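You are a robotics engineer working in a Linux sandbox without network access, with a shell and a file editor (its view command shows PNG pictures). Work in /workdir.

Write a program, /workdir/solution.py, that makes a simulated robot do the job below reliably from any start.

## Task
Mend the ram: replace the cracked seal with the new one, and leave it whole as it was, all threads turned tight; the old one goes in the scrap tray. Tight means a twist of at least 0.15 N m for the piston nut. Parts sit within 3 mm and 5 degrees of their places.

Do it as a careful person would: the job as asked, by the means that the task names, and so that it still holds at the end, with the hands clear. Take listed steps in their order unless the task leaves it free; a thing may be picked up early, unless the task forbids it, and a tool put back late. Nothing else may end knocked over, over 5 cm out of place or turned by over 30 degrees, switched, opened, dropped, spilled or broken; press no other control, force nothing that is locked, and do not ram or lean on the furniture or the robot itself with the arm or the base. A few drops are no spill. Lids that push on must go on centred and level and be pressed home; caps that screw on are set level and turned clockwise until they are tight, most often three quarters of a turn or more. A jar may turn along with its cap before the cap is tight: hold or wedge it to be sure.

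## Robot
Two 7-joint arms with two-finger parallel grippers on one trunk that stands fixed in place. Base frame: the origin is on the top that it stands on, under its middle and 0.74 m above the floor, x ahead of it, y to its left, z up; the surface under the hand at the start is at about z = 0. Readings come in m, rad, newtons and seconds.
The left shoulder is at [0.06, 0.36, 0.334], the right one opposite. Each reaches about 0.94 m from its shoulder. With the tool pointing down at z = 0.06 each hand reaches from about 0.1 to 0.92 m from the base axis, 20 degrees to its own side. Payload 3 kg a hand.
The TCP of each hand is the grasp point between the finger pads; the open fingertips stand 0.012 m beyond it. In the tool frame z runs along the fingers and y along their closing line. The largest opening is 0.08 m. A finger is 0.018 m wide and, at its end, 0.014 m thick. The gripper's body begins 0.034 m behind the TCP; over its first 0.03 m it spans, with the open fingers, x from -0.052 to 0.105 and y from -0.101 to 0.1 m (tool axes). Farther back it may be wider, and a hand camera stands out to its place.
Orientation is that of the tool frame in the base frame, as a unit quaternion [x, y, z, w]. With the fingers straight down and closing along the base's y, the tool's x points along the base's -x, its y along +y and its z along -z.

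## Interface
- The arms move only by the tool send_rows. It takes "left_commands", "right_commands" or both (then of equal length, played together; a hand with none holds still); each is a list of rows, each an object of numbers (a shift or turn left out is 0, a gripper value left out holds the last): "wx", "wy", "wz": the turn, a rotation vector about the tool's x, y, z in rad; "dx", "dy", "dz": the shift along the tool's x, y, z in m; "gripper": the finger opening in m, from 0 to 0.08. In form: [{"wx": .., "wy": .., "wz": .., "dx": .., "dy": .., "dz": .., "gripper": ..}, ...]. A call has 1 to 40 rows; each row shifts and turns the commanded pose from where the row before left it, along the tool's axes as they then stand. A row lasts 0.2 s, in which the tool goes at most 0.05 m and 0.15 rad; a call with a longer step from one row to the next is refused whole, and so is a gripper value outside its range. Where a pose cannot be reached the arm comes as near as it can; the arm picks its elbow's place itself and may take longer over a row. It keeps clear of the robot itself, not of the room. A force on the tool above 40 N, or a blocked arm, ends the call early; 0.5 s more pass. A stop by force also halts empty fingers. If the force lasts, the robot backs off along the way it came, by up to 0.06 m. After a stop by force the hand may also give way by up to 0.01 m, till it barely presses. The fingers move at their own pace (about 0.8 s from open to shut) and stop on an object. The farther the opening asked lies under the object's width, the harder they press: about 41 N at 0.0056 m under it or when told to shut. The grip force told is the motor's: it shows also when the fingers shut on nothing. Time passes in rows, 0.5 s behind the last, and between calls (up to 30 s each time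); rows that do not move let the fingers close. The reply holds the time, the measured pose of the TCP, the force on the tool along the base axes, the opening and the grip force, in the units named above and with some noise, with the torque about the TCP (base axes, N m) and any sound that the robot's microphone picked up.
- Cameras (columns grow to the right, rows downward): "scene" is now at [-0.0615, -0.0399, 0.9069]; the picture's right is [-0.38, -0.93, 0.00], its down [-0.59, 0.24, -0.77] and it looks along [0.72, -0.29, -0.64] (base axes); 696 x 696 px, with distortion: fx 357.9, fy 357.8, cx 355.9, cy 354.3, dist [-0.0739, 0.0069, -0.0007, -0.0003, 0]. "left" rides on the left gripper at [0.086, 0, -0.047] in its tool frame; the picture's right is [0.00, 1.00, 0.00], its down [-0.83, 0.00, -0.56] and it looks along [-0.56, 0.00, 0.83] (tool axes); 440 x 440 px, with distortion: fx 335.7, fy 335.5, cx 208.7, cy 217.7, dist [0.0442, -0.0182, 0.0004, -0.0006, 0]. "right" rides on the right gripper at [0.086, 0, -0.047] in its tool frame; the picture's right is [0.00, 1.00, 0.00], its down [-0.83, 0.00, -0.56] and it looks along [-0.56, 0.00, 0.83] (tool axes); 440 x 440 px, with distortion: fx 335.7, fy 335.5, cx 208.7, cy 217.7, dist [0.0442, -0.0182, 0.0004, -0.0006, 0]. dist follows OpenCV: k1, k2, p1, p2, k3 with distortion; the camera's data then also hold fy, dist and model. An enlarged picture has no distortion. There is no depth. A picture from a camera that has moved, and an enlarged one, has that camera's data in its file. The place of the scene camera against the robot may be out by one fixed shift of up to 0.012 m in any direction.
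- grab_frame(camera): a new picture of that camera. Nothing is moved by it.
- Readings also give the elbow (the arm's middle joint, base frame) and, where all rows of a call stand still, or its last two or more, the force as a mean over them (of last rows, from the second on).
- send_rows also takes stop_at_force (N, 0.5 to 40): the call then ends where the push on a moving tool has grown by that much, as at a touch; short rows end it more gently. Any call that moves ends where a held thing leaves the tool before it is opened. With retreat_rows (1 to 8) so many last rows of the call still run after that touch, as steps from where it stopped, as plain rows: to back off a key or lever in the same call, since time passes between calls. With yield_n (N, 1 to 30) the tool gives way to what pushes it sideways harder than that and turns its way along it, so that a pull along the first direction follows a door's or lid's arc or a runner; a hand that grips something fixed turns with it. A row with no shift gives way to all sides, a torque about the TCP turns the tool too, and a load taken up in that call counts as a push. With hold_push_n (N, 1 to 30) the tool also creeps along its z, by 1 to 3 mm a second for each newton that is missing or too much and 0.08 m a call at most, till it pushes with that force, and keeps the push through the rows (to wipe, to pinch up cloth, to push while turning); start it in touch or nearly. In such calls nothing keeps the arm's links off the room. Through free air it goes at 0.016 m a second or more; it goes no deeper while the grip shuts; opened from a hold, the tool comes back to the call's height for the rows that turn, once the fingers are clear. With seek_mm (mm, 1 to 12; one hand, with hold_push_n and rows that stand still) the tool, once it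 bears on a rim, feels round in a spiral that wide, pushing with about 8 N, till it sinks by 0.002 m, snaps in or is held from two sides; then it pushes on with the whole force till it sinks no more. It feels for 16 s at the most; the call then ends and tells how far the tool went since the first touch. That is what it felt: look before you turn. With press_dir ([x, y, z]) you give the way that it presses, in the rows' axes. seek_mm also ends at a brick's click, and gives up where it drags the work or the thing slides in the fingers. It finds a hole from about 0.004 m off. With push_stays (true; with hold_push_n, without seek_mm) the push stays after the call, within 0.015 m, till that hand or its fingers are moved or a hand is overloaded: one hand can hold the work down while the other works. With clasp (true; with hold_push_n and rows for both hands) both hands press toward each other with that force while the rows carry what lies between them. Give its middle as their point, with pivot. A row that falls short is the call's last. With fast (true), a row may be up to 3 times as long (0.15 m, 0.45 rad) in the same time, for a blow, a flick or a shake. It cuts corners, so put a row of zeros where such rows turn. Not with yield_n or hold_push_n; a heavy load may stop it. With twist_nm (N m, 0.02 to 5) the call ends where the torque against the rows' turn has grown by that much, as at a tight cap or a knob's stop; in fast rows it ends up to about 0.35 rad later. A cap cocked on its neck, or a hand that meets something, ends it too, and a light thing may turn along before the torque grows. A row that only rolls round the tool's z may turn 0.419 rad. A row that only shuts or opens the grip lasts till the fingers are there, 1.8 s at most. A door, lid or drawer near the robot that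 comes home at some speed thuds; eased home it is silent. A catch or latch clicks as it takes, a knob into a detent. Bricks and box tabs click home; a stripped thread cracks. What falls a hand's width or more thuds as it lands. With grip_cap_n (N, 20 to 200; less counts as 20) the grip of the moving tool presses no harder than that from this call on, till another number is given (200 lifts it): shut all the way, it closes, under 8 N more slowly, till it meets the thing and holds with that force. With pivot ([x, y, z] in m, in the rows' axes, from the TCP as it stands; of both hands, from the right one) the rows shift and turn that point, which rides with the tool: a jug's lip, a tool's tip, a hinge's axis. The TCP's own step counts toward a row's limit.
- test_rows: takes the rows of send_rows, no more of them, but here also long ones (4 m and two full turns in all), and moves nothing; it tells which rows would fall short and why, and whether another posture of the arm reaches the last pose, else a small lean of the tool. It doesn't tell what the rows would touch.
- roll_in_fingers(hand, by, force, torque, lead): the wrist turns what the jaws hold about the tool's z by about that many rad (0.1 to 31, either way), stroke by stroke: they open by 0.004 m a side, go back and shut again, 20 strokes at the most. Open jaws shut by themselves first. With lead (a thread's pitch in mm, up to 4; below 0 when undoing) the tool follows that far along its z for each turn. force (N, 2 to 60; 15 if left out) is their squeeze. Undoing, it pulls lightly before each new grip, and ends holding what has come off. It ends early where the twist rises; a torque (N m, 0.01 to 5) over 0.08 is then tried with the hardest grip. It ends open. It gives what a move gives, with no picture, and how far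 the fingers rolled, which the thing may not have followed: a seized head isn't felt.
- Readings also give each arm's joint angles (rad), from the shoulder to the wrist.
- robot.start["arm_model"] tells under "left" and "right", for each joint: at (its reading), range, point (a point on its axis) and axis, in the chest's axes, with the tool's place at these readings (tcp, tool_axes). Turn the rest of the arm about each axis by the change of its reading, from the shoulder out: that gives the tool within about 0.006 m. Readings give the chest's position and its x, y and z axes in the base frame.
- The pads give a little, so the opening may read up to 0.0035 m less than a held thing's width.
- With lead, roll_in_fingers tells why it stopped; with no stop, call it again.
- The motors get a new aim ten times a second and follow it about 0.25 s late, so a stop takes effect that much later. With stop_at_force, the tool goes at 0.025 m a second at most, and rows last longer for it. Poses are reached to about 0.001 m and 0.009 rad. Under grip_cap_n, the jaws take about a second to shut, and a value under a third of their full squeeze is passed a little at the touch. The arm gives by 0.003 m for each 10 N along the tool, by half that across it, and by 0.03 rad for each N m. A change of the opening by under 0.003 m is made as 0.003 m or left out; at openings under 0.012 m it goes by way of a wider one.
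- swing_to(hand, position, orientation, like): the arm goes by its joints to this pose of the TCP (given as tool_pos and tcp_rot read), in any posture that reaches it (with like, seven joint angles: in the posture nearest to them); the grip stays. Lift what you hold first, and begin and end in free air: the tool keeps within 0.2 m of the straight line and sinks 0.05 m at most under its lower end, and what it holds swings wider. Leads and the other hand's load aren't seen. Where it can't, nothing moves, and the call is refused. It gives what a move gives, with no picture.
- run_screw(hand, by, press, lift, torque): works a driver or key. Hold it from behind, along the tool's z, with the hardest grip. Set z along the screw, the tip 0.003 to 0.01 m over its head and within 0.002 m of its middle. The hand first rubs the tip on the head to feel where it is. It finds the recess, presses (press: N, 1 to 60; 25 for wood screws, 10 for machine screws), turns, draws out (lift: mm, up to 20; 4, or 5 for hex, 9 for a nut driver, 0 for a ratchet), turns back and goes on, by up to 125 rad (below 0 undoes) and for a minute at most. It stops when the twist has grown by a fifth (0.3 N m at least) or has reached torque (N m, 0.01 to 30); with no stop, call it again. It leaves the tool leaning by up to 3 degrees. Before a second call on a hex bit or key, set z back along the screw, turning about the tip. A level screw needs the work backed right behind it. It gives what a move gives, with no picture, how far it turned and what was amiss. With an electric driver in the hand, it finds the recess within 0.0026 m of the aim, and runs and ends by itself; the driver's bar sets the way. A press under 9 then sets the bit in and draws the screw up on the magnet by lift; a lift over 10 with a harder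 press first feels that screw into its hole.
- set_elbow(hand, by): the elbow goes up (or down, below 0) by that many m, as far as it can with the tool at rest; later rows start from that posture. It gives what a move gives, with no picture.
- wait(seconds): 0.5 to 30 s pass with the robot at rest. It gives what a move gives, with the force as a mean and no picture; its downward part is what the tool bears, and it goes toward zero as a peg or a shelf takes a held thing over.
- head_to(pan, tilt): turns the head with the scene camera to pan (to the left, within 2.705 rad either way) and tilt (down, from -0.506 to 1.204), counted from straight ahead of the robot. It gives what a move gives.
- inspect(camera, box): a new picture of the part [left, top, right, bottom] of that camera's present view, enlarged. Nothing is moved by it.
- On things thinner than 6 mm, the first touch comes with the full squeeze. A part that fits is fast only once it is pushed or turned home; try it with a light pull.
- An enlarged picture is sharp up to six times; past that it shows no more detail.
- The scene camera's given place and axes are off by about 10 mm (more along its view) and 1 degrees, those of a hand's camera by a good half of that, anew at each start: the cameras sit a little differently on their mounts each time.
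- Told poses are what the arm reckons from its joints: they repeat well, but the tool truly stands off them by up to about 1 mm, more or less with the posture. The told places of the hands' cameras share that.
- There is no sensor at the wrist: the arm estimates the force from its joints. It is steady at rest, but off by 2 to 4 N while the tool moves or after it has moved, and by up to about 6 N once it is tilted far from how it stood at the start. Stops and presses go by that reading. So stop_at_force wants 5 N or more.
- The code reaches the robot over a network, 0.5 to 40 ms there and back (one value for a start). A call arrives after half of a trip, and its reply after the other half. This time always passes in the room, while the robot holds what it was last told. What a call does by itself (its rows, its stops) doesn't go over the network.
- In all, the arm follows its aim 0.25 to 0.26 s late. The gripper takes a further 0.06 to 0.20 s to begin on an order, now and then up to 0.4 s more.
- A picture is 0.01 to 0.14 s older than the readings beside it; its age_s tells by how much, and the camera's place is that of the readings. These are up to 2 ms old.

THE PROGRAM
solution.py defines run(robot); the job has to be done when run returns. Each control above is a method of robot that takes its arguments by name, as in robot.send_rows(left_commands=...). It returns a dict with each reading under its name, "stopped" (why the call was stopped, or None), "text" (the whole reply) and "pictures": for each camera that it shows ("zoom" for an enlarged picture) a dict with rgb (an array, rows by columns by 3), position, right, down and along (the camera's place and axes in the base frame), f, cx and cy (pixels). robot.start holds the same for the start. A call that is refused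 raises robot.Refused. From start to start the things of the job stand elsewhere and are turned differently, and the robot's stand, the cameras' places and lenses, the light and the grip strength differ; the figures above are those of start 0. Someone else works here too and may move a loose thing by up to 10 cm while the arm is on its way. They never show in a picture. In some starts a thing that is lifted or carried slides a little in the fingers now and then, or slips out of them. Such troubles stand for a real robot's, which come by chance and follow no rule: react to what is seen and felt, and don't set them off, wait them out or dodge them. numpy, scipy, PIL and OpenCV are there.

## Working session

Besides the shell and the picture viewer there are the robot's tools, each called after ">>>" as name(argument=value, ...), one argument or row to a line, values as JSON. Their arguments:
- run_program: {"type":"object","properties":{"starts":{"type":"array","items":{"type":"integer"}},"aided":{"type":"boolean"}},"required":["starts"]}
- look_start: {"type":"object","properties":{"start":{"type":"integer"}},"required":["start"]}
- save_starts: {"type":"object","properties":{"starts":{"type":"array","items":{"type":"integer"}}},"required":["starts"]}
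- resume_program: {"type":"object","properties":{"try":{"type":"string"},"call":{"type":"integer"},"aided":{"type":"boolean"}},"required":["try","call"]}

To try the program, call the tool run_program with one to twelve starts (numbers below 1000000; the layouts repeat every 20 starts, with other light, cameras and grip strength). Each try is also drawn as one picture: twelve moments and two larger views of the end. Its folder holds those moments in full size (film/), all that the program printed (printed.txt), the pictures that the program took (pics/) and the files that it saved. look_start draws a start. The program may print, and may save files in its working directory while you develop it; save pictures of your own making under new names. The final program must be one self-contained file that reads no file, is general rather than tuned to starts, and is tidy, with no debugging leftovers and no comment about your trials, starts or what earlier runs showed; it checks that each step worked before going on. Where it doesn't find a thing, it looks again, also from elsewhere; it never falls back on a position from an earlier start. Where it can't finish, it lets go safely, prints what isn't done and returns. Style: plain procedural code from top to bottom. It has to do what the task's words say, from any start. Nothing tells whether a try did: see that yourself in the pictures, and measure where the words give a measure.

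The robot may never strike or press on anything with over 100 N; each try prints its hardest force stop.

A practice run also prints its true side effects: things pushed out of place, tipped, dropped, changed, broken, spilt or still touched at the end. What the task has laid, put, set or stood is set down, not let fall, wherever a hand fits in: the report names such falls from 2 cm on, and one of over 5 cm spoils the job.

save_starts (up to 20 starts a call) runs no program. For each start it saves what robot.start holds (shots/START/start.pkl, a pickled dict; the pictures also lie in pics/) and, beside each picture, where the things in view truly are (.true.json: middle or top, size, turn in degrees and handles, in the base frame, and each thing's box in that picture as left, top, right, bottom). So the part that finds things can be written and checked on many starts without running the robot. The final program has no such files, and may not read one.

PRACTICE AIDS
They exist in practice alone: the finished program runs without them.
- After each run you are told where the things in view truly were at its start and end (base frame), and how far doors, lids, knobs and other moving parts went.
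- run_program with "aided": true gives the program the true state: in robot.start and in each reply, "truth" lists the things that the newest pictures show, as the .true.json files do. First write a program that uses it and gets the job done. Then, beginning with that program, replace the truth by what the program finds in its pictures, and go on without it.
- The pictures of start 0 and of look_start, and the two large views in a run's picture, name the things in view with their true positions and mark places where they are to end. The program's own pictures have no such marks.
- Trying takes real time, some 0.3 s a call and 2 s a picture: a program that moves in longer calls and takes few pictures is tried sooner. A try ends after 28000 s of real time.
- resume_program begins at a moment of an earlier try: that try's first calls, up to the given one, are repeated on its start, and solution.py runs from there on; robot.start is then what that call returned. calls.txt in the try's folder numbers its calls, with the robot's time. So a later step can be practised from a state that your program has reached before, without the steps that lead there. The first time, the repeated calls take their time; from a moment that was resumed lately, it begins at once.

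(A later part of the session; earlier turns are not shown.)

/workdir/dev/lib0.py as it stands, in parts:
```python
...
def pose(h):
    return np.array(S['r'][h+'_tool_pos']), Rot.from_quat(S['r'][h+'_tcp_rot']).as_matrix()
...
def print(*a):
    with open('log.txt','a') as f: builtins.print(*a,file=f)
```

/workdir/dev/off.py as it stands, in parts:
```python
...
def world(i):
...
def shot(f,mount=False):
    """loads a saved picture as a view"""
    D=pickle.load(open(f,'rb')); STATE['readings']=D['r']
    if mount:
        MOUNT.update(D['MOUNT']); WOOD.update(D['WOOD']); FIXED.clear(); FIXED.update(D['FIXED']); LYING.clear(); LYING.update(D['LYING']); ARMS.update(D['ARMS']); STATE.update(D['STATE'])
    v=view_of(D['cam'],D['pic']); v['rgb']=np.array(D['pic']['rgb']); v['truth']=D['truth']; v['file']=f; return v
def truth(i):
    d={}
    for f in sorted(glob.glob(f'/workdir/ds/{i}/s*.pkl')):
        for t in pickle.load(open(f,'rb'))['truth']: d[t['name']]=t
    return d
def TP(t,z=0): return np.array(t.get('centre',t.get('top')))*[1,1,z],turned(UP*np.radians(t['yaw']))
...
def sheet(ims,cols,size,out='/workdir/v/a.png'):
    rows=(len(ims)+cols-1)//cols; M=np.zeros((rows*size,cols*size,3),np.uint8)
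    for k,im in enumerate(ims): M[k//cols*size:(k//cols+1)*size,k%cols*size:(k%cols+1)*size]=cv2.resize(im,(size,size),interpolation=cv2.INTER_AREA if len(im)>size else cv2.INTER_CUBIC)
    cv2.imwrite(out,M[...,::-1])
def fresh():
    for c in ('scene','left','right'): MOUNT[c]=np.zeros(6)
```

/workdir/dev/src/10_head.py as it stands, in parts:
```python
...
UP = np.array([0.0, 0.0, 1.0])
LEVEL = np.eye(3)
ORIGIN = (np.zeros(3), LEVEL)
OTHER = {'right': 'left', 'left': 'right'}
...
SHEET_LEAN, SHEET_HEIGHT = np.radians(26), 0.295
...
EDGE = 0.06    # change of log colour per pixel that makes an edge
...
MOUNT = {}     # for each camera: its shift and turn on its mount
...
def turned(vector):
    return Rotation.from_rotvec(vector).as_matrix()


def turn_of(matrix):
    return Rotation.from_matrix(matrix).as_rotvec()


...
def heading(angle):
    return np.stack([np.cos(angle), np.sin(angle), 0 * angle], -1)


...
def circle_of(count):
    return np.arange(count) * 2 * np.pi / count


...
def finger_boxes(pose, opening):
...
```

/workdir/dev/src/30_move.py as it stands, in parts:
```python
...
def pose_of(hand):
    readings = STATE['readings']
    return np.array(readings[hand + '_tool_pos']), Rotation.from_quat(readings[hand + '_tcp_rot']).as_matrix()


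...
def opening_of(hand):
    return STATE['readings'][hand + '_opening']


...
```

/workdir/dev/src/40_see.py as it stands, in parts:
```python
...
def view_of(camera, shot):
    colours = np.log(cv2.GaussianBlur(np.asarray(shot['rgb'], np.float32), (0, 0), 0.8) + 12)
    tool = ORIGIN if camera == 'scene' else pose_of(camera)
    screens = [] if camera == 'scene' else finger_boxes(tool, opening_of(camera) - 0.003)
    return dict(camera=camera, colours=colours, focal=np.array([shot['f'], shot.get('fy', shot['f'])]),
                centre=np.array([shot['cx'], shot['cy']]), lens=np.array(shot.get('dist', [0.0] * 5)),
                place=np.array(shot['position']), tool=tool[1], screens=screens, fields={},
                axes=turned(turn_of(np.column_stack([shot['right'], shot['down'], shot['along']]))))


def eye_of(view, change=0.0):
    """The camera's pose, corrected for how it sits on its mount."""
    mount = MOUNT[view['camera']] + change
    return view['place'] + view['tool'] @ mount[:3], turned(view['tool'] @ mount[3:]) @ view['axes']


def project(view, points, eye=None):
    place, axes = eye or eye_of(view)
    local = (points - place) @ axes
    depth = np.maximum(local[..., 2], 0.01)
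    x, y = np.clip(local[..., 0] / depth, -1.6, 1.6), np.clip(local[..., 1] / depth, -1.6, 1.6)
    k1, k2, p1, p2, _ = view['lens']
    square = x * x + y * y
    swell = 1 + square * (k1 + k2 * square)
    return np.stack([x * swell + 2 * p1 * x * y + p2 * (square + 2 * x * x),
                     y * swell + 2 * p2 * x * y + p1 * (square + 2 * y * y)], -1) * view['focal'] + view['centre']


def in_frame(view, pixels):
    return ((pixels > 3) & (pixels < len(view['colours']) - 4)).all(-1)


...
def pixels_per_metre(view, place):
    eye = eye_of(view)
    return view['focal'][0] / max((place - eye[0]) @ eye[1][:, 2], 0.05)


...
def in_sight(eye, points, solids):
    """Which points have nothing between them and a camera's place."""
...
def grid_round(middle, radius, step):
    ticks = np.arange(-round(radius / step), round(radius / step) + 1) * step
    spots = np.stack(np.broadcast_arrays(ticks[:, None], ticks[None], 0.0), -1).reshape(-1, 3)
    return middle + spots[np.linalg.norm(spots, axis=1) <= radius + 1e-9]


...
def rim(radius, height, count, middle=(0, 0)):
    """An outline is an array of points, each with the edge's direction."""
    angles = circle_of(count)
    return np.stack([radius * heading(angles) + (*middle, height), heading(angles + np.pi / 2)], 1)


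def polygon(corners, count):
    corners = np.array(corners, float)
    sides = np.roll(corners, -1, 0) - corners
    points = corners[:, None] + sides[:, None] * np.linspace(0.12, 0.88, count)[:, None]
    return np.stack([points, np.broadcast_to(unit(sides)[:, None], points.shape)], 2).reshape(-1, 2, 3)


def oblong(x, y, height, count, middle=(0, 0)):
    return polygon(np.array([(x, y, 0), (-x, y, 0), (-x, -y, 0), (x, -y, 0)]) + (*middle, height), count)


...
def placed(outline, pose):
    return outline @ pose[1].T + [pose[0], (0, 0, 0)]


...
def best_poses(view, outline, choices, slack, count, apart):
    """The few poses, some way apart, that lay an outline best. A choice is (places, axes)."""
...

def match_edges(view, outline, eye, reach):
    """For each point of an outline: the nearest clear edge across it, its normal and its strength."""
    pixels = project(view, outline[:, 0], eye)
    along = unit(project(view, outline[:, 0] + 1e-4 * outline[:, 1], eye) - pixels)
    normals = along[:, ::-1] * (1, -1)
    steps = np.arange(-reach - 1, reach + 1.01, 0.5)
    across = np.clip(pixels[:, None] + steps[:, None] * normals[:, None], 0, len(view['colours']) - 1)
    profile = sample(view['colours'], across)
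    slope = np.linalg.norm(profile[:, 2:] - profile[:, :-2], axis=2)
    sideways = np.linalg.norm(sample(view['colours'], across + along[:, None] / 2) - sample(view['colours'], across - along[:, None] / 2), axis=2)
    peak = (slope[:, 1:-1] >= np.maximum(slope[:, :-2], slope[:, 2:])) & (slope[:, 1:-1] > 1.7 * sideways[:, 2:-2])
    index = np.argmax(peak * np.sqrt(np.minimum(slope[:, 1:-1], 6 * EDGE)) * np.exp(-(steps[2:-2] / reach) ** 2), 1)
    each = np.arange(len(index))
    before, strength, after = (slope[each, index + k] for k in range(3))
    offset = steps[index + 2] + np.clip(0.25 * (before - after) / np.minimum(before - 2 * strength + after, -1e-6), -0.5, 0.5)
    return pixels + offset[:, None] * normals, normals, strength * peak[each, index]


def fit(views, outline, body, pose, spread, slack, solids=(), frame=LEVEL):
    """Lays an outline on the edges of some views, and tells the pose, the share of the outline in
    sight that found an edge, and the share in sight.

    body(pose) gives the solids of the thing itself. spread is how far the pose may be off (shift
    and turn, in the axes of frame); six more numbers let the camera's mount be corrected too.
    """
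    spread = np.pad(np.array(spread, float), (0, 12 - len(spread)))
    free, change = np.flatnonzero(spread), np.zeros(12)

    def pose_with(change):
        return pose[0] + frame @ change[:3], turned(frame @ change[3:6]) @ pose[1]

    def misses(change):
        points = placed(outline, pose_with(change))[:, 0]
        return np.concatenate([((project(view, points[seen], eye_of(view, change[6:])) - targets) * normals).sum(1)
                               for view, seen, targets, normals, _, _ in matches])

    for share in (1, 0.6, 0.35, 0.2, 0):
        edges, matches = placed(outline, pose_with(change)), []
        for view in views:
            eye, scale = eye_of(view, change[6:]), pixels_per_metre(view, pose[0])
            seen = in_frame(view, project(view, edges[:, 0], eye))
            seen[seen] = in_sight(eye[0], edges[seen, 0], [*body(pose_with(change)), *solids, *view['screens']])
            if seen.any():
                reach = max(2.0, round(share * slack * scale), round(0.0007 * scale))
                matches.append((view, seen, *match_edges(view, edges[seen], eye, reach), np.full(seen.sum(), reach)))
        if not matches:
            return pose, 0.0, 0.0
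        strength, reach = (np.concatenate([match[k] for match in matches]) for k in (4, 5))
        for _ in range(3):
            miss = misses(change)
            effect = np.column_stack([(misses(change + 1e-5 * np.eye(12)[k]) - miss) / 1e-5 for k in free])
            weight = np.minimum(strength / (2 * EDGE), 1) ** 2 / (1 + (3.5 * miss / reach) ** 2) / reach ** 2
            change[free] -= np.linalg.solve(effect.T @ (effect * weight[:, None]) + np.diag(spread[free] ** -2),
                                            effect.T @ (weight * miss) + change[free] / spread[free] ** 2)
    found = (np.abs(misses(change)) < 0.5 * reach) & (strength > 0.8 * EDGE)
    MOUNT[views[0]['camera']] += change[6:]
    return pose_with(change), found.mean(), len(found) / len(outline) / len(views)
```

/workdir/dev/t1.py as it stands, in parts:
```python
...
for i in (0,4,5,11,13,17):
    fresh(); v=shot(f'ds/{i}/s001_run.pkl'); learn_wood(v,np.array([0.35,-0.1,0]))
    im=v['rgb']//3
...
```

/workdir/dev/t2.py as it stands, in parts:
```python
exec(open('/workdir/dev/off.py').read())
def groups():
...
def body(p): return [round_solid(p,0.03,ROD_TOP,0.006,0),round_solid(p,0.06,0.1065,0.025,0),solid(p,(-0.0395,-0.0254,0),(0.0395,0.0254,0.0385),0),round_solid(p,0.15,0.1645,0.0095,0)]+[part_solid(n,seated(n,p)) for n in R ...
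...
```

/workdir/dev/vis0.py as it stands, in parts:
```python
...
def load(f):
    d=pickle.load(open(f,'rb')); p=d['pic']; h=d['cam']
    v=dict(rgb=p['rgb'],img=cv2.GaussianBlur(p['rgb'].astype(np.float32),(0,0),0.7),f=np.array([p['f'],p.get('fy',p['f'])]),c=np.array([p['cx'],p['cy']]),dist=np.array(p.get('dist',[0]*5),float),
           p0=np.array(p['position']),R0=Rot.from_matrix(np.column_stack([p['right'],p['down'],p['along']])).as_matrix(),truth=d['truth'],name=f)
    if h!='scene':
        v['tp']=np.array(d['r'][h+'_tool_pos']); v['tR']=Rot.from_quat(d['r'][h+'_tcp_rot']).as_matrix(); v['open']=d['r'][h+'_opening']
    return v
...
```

View /workdir/v/a.png

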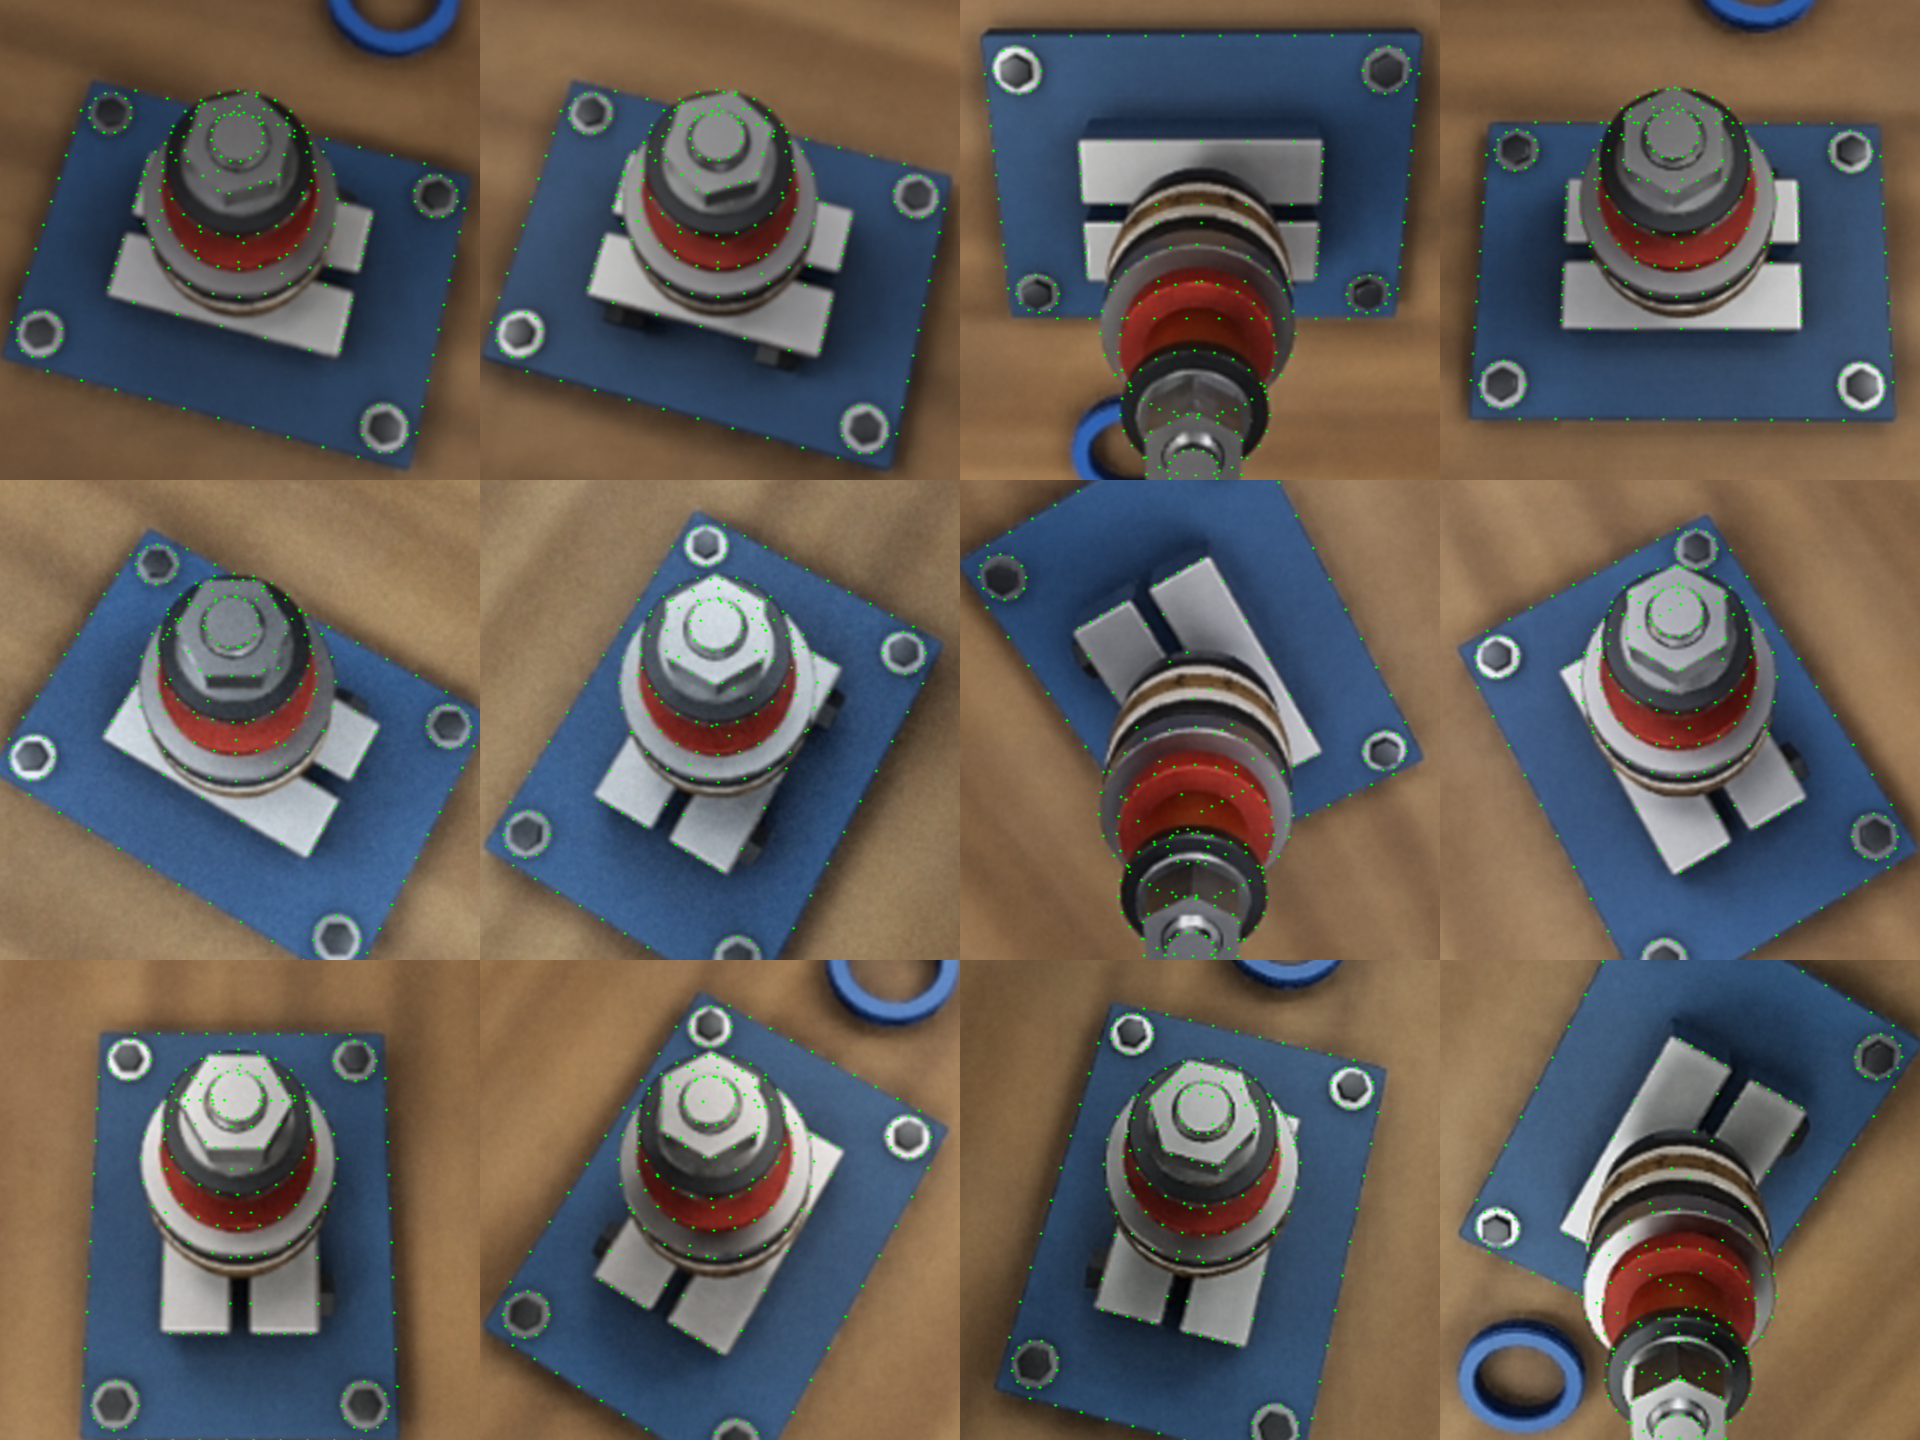

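```bash
cd /workdir && python - <<'EOF'
import re
s=open('dev/src/40_see.py').read()
i=s.index('def fit(')
s=s[:i]+'''def fit(views, outline, body, pose, spread, slack, solids=(), frame=LEVEL):
    """Lays an outline on the edges of some views, and tells the pose, the share of the outline in
    sight that found an edge, and the share in sight.

    body(pose) gives the solids of the thing itself; spread is how far the pose may be off (shift
    and turn, in the axes of frame); slack is how far away edges are sought at first.
    """
    spread = np.array(spread, float)
    free, change = np.flatnonzero(spread), np.zeros(6)

    def pose_with(change):
        return pose[0] + frame @ change[:3], turned(frame @ change[3:]) @ pose[1]

    def misses(change):
        points = placed(outline, pose_with(change))[:, 0]
        return np.concatenate([((project(view, points[seen]) - targets) * normals).sum(1)
                               for view, seen, targets, normals, _, _ in matches])

    for share in (1, 0.7, 0.45, 0.25, 0, 0):
        edges, matches = placed(outline, pose_with(change)), []
        for view in views:
            seen = in_frame(view, project(view, edges[:, 0]))
            seen[seen] = in_sight(eye_of(view)[0], edges[seen, 0], [*body(pose_with(change)), *solids, *view['screens']])
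            if seen.any():
                reach = max(2.0, round(max(share * slack, 0.0007) * pixels_per_metre(view, pose[0])))
                matches.append((view, seen, *match_edges(view, edges[seen], reach), np.full(seen.sum(), reach)))
        if not matches:
            return pose, 0.0, 0.0
        strength, reach = (np.concatenate([match[k] for match in matches]) for k in (4, 5))
        for _ in range(3):
            miss = misses(change)
            effect = np.column_stack([(misses(change + 1e-5 * np.eye(6)[k]) - miss) / 1e-5 for k in free])
            weight = np.minimum(strength / (2 * EDGE), 1) ** 2 / (1 + (3.5 * miss / reach) ** 2) / reach ** 2
            change[free] -= np.linalg.solve(effect.T @ (effect * weight[:, None]) + np.diag(spread[free] ** -2),
                                            effect.T @ (weight * miss) + change[free] / spread[free] ** 2)
    found = (np.abs(misses(change)) < 0.5 * reach) & (strength > 0.8 * EDGE)
    return pose_with(change), found.mean(), len(found) / len(outline) / len(views)
'''
s=s.replace('''def eye_of(view, change=0.0):
    """The camera's pose, corrected for how it sits on its mount."""
    mount = MOUNT[view['camera']] + change''','''def eye_of(view):
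    """The camera's pose, corrected for how it sits on its mount."""
    mount = MOUNT[view['camera']]''')
s=s.replace('''def project(view, points, eye=None):
    place, axes = eye or eye_of(view)''','''def project(view, points):
    place, axes = eye_of(view)''')
s=s.replace('def match_edges(view, outline, eye, reach):','def match_edges(view, outline, reach):').replace('project(view, outline[:, 0], eye)','project(view, outline[:, 0])').replace('1e-4 * outline[:, 1], eye)','1e-4 * outline[:, 1])')
open('dev/src/40_see.py','w').write(s)
EOF
cat > dev/t3.py <<'EOF'
exec(open('/workdir/dev/t2.py').read().split('ims=[]')[0])
import scipy.sparse as sp
from scipy.optimize import least_squares
DATA=[]
for i in range(20):
    world(i); fresh(); T=truth(i); tp=TP(T['piston nut'])
    V=[shot(f) for f in sorted(glob.glob(f'ds/{i}/s*.pkl'))]
    out=[]
    for v in V[2:]:
        if not in_frame(v,project(v,tp[0]+np.array([[0,0,0.16],[0.05,0.05,0],[-0.05,-0.05,0],[0.05,-0.05,0],[-0.05,0.05,0]]))).all(): continue
        t=time.time()
        g=np.vstack([grid_round(tp[0]+UP*z,0.025,0.002) for z in (-0.008,0,0.008)])
        res=[fit([v],O,body,p,(0.01,0.01,0.01,0.02,0.02,0.03),0.004) for p in best_poses(v,O,[(g,tp[1])],0.003,2,0.004)]
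        p,found,seen=max(res,key=lambda r:r[1])
        out.append(round(float(found),2))
        if found>0.75:
            e=placed(O,p); s=in_frame(v,project(v,e[:,0])); s[s]=in_sight(eye_of(v)[0],e[s,0],[*body(p),*v['screens']])
            tg,nr,st=match_edges(v,e[s],2); ok=st>0.8*EDGE
            vv={k:x for k,x in v.items() if k not in('colours','fields','rgb')}
            DATA.append(dict(i=i,v=vv,p=p,idx=np.flatnonzero(s)[ok],tg=tg[ok],nr=nr[ok],tp=tp))
    print(i,out,round(time.time()-t,1))
pickle.dump(DATA,open('dev/ba_data.pkl','wb'))
EOF
python dev/t3.py
```

```text
0 [0.9, 0.91, 0.84, 0.8, 0.91, 0.94, 0.87, 0.92] 0.1
1 [0.92, 0.87, 0.86, 0.9, 0.89, 0.9, 0.91, 0.91] 0.1
2 [0.91, 0.88, 0.86, 0.9, 0.95, 0.89, 0.96, 0.87] 0.1
3 [0.93, 0.91, 0.91, 0.94, 0.88, 0.91, 0.9, 0.88] 0.1
4 [0.92, 0.91, 0.89, 0.91, 0.91, 0.93, 0.9, 0.9] 0.2
5 [0.91, 0.9, 0.94, 0.91, 0.92, 0.94, 0.89, 0.89] 0.1
6 [0.9, 0.86, 0.81, 0.79, 0.8, 0.85, 0.8, 0.8, 0.77] 0.1
7 [0.93, 0.91, 0.89, 0.91, 0.9, 0.88, 0.89, 0.92] 0.2
8 [0.9, 0.89, 0.87, 0.92, 0.86, 0.91, 0.85, 0.81] 0.1
9 [0.92, 0.84, 0.89, 0.96, 0.9, 0.86, 0.89, 0.87] 0.1
10 [0.89, 0.8, 0.88, 0.9, 0.78, 0.8, 0.76, 0.74] 0.1
11 [0.93, 0.88, 0.91, 0.89, 0.85, 0.9, 0.87, 0.9] 0.2
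12 [0.9, 0.92, 0.89, 0.89, 0.88, 0.92, 0.84, 0.89] 0.2
13 [0.88, 0.86, 0.78, 0.77, 0.87, 0.9, 0.79, 0.89] 0.1
14 [0.95, 0.9, 0.9, 0.94, 0.91, 0.86, 0.83, 0.93] 0.1
15 [0.86, 0.89, 0.63, 0.66, 0.82, 0.87, 0.78, 0.82] 0.1
16 [0.93, 0.89, 0.85, 0.9, 0.89, 0.86, 0.91, 0.94] 0.1
17 [0.95, 0.96, 0.9, 0.91, 0.89, 0.93, 0.88, 0.91] 0.1
18 [0.93, 0.89, 0.81, 0.91, 0.91, 0.89, 0.94, 0.88] 0.1
19 [0.94, 0.94, 0.9, 0.92, 0.85, 0.9, 0.84, 0.86] 0.1
```

```bash
cd /workdir && cat > dev/t4.py <<'EOF'
exec(open('/workdir/dev/off.py').read())
import scipy.sparse as sp
from scipy.optimize import least_squares
DATA=pickle.load(open('dev/ba_data.pkl','rb')); fresh()
names='px py pz bx by br bz cx cy0 cy1 cz rod rodz hex wr fr pr'.split()
m0=np.array([0.074,0.0543,0.0135,0.0627,0.0428,0.008,0.015,0.0395,0.0033,0.0254,0.0385,0.005,0.1685,0.019,0.016,0.019,0.0245])
def model(m):
    px,py,pz,bx,by,br,bz,cx,cy0,cy1,cz,rod,rodz,hx,wr,fr,pr=m
    return np.concatenate([oblong(px,py,pz,10)]+[rim(br,bz,12,(x,y)) for x in (-bx,bx) for y in (-by,by)]+[oblong(cx,(cy1-cy0)/2,cz,5,(0,y)) for y in (-(cy0+cy1)/2,(cy0+cy1)/2)]
      +[rim(rod,rodz,16),polygon(hx/np.sqrt(3)*heading(circle_of(6)+np.pi/6)+UP*0.1645,3),rim(wr,0.1505,24),rim(fr,0.1255,24),rim(pr,0.1165,24)])[:,0]
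cams=sorted({(d['i'],d['v']['camera']) for d in DATA}); nm=len(m0); nv=len(DATA)
C=UP*0.1
def res(x):
    M=model(m0+x[:nm]); out=[]
    for k,d in enumerate(DATA):
        c=x[nm+6*k:nm+6*k+6]; R=turned(c[3:])@d['p'][1]; ctr=d['p'][0]+d['p'][1]@C+c[:3]
        e=((project(d['v'],ctr+(M[d['idx']]-C)@R.T)-d['tg'])*d['nr']).sum(1)/0.5
        out.append(np.sign(e)*np.sqrt(np.log1p(e*e)))
        j=cams.index((d['i'],d['v']['camera'])); mt=x[nm+6*nv+7*j:nm+6*nv+7*j+7]; v=d['v']; W=turned(v['tool']@mt[3:6])
        out.append((v['place']+v['tool']@mt[:3]+W@(ctr-v['place'])-d['tp'][0]-C)/0.0006)
        out.append(turn_of(W@R@d['tp'][1].T@turned(-UP*mt[6]))/0.002)
    for j in range(len(cams)): out.append(x[nm+6*nv+7*j:nm+6*nv+7*j+7]/[.005,.005,.005,.01,.01,.01,.005])
    return np.concatenate(out)
n=nm+6*nv+7*len(cams); rows=sum(len(d['idx'])+6 for d in DATA)+7*len(cams); S=sp.lil_matrix((rows,n),dtype=int); r=0
for k,d in enumerate(DATA):
    L=len(d['idx']); S[r:r+L,:nm]=1; S[r:r+L+6,nm+6*k:nm+6*k+6]=1; j=cams.index((d['i'],d['v']['camera'])); S[r+L:r+L+6,nm+6*nv+7*j:nm+6*nv+7*j+7]=1; r+=L+6
for j in range(7*len(cams)): S[r+j,nm+6*nv+j]=1
from scipy.optimize._numdiff import approx_derivative,group_columns
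from scipy.sparse.linalg import spsolve
S=S.tocsr(); g=group_columns(S); x=np.zeros(n)
for it in range(12):
    f=res(x); J=approx_derivative(res,x,method='2-point',abs_step=1e-6,sparsity=(S,g),f0=f); x-=spsolve((J.T@J).tocsc(),J.T@f)*(1 if it<3 else 0.7); 
print((f**2).sum(),dict(zip(names,np.round((m0+x[:nm])*1000,2).tolist())))
mt=x[nm+6*nv:].reshape(-1,7); print('mount mean',mt.mean(0)*1000,'sd',mt.std(0)*1000,'max',np.abs(mt).max(0)*1000)
r=0;K=[]
for d in DATA: L=len(d['idx']); K.append(f[r+L:r+L+6]*[.6,.6,.6,2,2,2]); r+=L+6
K=np.array(K); print('kin res',K.mean(0),K.std(0),np.abs(K).max(0))
pickle.dump({c:m for c,m in zip(cams,mt)},open('dev/ba_mounts.pkl','wb'))
EOF
time python dev/t4.py
```

```text
11982.799265071879 {'px': 73.1, 'py': 53.48, 'pz': 15.22, 'bx': 61.39, 'by': 41.91, 'br': 8.11, 'bz': 17.54, 'cx': 39.09, 'cy0': 2.68, 'cy1': 25.34, 'cz': 40.39, 'rod': 4.78, 'rodz': 168.04, 'hex': 18.96, 'wr': 15.57, 'fr': 18.4, 'pr': 23.89}
mount mean [-3.356  1.341  3.337  0.747 -2.027 -0.248 -0.413] sd [4.811 3.439 5.196 6.311 5.694 4.88  1.444] max [13.914  6.969 17.477 12.935 13.781 10.055  2.999]
kin res [ 0.182 -0.081 -0.084  0.127  0.188 -0.017] [0.736 0.715 0.233 1.069 0.933 0.352] [1.989 1.764 1.231 3.724 3.147 1.075]
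real	0m9.160s
user	0m9.263s
sys	0m0.080s
```

```bash
cd /workdir && python - <<'EOF'
s=open('dev/t3.py').read()
s=s.replace("if not in_frame(v,project(v,tp[0]+np.array([[0,0,0.16],[0.05,0.05,0],[-0.05,-0.05,0],[0.05,-0.05,0],[-0.05,0.05,0]]))).all(): continue","if in_frame(v,project(v,placed(O,tp)[:,0])).mean()<0.3: continue")
s=s.replace("if found>0.75:","if found>0.7:").replace("    print(i,out,round(time.time()-t,1))","    print(i,out[4:5],out[8:])")
open('dev/t3.py','w').write(s)
EOF
python dev/t3.py | tr '\n' ' '; python dev/t4.py; python - <<'EOF'
import pickle,numpy as np
m=pickle.load(open('/workdir/dev/ba_mounts.pkl','rb'))
A=np.array([[0,1,0],[-0.83,0,-0.56],[-0.56,0,0.83]])
print(A@m[0,'right'][:3]*1000,A@m[0,'right'][3:6]*1000)
M=np.array([A@x[:3] for x in m.values()])*1000; print(M.mean(0),M.std(0)); print(np.round(np.sort(M[:,2]),1))
EOF
```

```text
0 [0.91] [0.99, 0.85] 1 [0.89] [0.9] 2 [0.95] [0.95, 0.84] 3 [0.88] [] 4 [0.91] [] 5 [0.92] [0.88] 6 [0.8] [0.8, 0.77] 7 [0.9] [0.94, 0.96] 8 [0.86] [0.87, 0.81] 9 [0.9] [0.86, 0.92] 10 [0.78] [0.86] 11 [0.85] [] 12 [0.88] [0.97, 0.97] 13 [0.87] [0.86, 0.79] 14 [0.91] [] 15 [0.82] [0.88, 0.95] 16 [0.89] [] 17 [0.89] [] 18 [0.91] [] 19 [0.85] [0.86] 13255.058256841014 {'px': 73.89, 'py': 54.06, 'pz': 13.76, 'bx': 62.06, 'by': 42.37, 'br': 8.2, 'bz': 16.09, 'cx': 39.51, 'cy0': 2.69, 'cy1': 25.62, 'cz': 39.25, 'rod': 4.84, 'rodz': 168.21, 'hex': 19.18, 'wr': 15.74, 'fr': 18.62, 'pr': 24.16}
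mount mean [-2.184  1.374  1.742  0.802 -1.965 -0.269 -0.384] sd [4.853 3.454 5.269 6.24  5.666 5.143 1.634] max [12.827  7.447 15.976 12.926 13.652 11.054  4.068]
kin res [ 0.149 -0.086 -0.049  0.075  0.149 -0.014] [0.796 0.846 0.358 1.087 1.015 0.344] [2.649 2.737 1.935 3.675 3.499 1.051]
[ 0.5593267   1.26688386 -1.28055901] [-7.17203308 -0.20479193  0.85124341]
[1.37382361 0.83746228 2.66860776] [3.45376277 3.14624583 6.4451099 ]
[-11.8 -10.   -9.3  -7.4  -6.9  -6.   -4.7  -2.7  -2.5  -2.3  -1.3  -0.3
   0.1   0.7   2.1   2.8   3.1   3.4   3.5   3.6   3.8   3.9   4.2   4.3
   4.5   5.    5.7   5.7   6.1   6.1   6.5   7.    8.9   9.5   9.7  10.3
  10.7  12.   12.2  16.2]
```

```bash
cd /workdir && python - <<'EOF'
s=open('dev/t4.py').read()
s=s.replace("wr fr pr'.split()","wr fr pr nz wz fz qz'.split()").replace("0.016,0.019,0.0245])","0.016,0.019,0.0245,0.1645,0.1505,0.1255,0.1165])").replace("wr,fr,pr=m","wr,fr,pr,nz,wz,fz,qz=m; bx,by=0.063,0.043")
s=s.replace("UP*0.1645,3),rim(wr,0.1505,24),rim(fr,0.1255,24),rim(pr,0.1165,24)","UP*nz,3),rim(wr,wz,24),rim(fr,fz,24),rim(pr,qz,24)").replace("spsolve((J.T@J).tocsc()","spsolve((J.T@J+1e2*sp.eye(n)).tocsc()")
open('dev/t5.py','w').write(s)
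EOF
python dev/t5.py; python - <<'EOF'
import pickle,glob
for f in ['/workdir/ds/0/s003_run.pkl','/workdir/ds/0/s009_run.pkl']:
  for t in pickle.load(open(f,'rb'))['truth']: print(t['name'],t.get('centre'),t.get('size'),t.get('foot_top_z'))
EOF
```

```text
12390.572434907524 {'px': 75.01, 'py': 54.88, 'pz': 12.06, 'bx': 62.7, 'by': 42.8, 'br': 8.32, 'bz': 14.41, 'cx': 40.1, 'cy0': 2.73, 'cy1': 26.01, 'cz': 37.93, 'rod': 4.9, 'rodz': 168.91, 'hex': 19.44, 'wr': 15.99, 'fr': 18.83, 'pr': 24.52, 'nz': 165.42, 'wz': 150.54, 'fz': 124.87, 'qz': 116.31}
mount mean [-0.297  1.4   -0.615  0.818 -2.104 -0.274 -0.372] sd [4.955 3.509 5.286 6.269 5.683 5.174 1.649] max [12.352  7.327 13.713 12.956 13.889 11.496  3.549]
kin res [ 0.125 -0.198  0.     0.063  0.097 -0.013] [0.664 0.661 0.212 1.062 1.035 0.344] [1.538 1.515 0.714 3.443 3.254 1.082]
piston body [0.55, -0.06, 0.083] [0.049, 0.049, 0.046] [0.06, 0.107]
guide ring [0.55, -0.06, 0.072] [0.05, 0.05, 0.008] [0.068, 0.076]
backing ring [0.55, -0.06, 0.079] [0.051, 0.051, 0.006] [0.076, 0.082]
new seal [0.52, -0.183, 0.005] [0.051, 0.051, 0.01] [0.0, 0.01]
backing ring [0.55, -0.06, 0.095] [0.051, 0.051, 0.006] [0.092, 0.098]
guide ring [0.55, -0.06, 0.102] [0.05, 0.05, 0.008] [0.098, 0.106]
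piston plate [0.55, -0.06, 0.112] [0.049, 0.049, 0.01] [0.107, 0.117]
buffer ring [0.55, -0.06, 0.121] [0.038, 0.038, 0.009] [0.116, 0.125]
cushion sleeve [0.55, -0.06, 0.135] [0.026, 0.026, 0.02] [0.125, 0.145]
thick washer [0.55, -0.06, 0.148] [0.032, 0.032, 0.005] [0.145, 0.15]
piston nut [0.55, -0.06, 0.157] [0.025, 0.025, 0.014] [0.15, 0.164]
cracked seal [0.55, -0.06, 0.087] [0.051, 0.051, 0.01] [0.082, 0.092]
ram scrap None [0.134, 0.104] None
leaflet [0.569, 0.271, 0.133] [0.42, 0.193, 0.265] [0.0, 0.265]
seal block [0.293, 0.023, 0.008] [0.08, 0.08, 0.016] [0.0, 0.016]
scrap tray [0.828, -0.108, 0.016] [0.14, 0.11, 0.032] [0.0, 0.032]
piston body [0.55, -0.06, 0.083] [0.049, 0.049, 0.046] [0.06, 0.107]
guide ring [0.55, -0.06, 0.072] [0.05, 0.05, 0.008] [0.068, 0.076]
backing ring [0.55, -0.06, 0.079] [0.051, 0.051, 0.006] [0.076, 0.082]
new seal [0.52, -0.183, 0.005] [0.051, 0.051, 0.01] [0.0, 0.01]
backing ring [0.55, -0.06, 0.095] [0.051, 0.051, 0.006] [0.092, 0.098]
guide ring [0.55, -0.06, 0.102] [0.05, 0.05, 0.008] [0.098, 0.106]
piston plate [0.55, -0.06, 0.112] [0.049, 0.049, 0.01] [0.107, 0.117]
buffer ring [0.55, -0.06, 0.121] [0.038, 0.038, 0.009] [0.116, 0.125]
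cushion sleeve [0.55, -0.06, 0.135] [0.026, 0.026, 0.02] [0.125, 0.145]
thick washer [0.55, -0.06, 0.148] [0.032, 0.032, 0.005] [0.145, 0.15]
piston nut [0.55, -0.06, 0.157] [0.025, 0.025, 0.014] [0.15, 0.164]
cracked seal [0.55, -0.06, 0.087] [0.051, 0.051, 0.01] [0.082, 0.092]
ram scrap None [0.134, 0.104] None
leaflet [0.569, 0.271, 0.133] [0.42, 0.193, 0.265] [0.0, 0.265]
seal block [0.293, 0.023, 0.008] [0.08, 0.08, 0.016] [0.0, 0.016]
scrap tray [0.828, -0.108, 0.016] [0.14, 0.11, 0.032] [0.0, 0.032]
```

```bash
cd /workdir && python - <<'EOF'
s=open('dev/src/40_see.py').read()
s=s.replace('''    tool = ORIGIN if camera == 'scene' else pose_of(camera)
    screens = [] if camera == 'scene' else finger_boxes(tool, opening_of(camera) - 0.003)
''','''    screens = [] if camera == 'scene' else finger_boxes(pose_of(camera), opening_of(camera) - 0.003)
''').replace("tool=tool[1], screens","screens")
s=s.replace("return view['place'] + view['tool'] @ mount[:3], turned(view['tool'] @ mount[3:]) @ view['axes']","return view['place'] + view['axes'] @ mount[:3], view['axes'] @ turned(mount[3:])")
open('dev/src/40_see.py','w').write(s)
EOF
cat > dev/t6.py <<'EOF'
exec(open('/workdir/dev/off.py').read())
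def rect(v,pose,x0,x1,y0,y1,n=640):
    g=np.stack(np.broadcast_arrays(np.linspace(x0,x1,n)[None],np.linspace(y1,y0,n)[:,None],0.0),-1)
    im=cv2.remap(v['rgb'],project(v,pose[0]+g@pose[1].T).astype(np.float32),None,cv2.INTER_CUBIC)
    st=0.01 if x1-x0<0.3 else 0.05
    for t in np.arange(np.ceil(x0/st),x1/st)*st: c=int((t-x0)/(x1-x0)*(n-1)); im[:,c][::8]=(0,255,0); cv2.putText(im,f'{t*1000:.0f}',(c,12),0,0.4,(0,255,0))
    for t in np.arange(np.ceil(y0/st),y1/st)*st: c=int((y1-t)/(y1-y0)*(n-1)); im[c][::8]=(0,255,0); cv2.putText(im,f'{t*1000:.0f}',(0,c),0,0.4,(0,255,0))
    return im
MM=pickle.load(open('dev/ba_mounts.pkl','rb')); A=np.array([[0,1,0],[-0.83,0,-0.56],[-0.56,0,0.83]])
def setm(i):
    fresh()
    for h in OTHER: MOUNT[h]=np.r_[A@MM[i,h][:3],A@MM[i,h][3:6]]
if __name__=='__main__':
    ims=[]
    for i,k in ((4,13),(7,12)):
        setm(i); v=shot(f'ds/{i}/s{k:03d}_run.pkl'); p=TP(truth(i)['seal block']); ims.append(rect(v,(p[0]+UP*0.016,p[1]),-0.05,0.05,-0.05,0.05))
    setm(4); v=shot('ds/4/s007_run.pkl'); p=TP(truth(4)['scrap tray']); ims.append(rect(v,(p[0]+UP*0.032,p[1]),-0.08,0.08,-0.08,0.08))
    for i in (7,2,4):
        setm(i); v=shot(f'ds/{i}/s001_run.pkl'); c,R=TP(truth(i)['leaflet']); ims.append(rect(v,(c-R@[0,0.0965,0],R@turned((np.pi/2-SHEET_LEAN,0,0))),-0.25,0.25,-0.1,0.4))
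    sheet(ims,3,640)
EOF
python dev/t6.py
```

```text
(no output)
```

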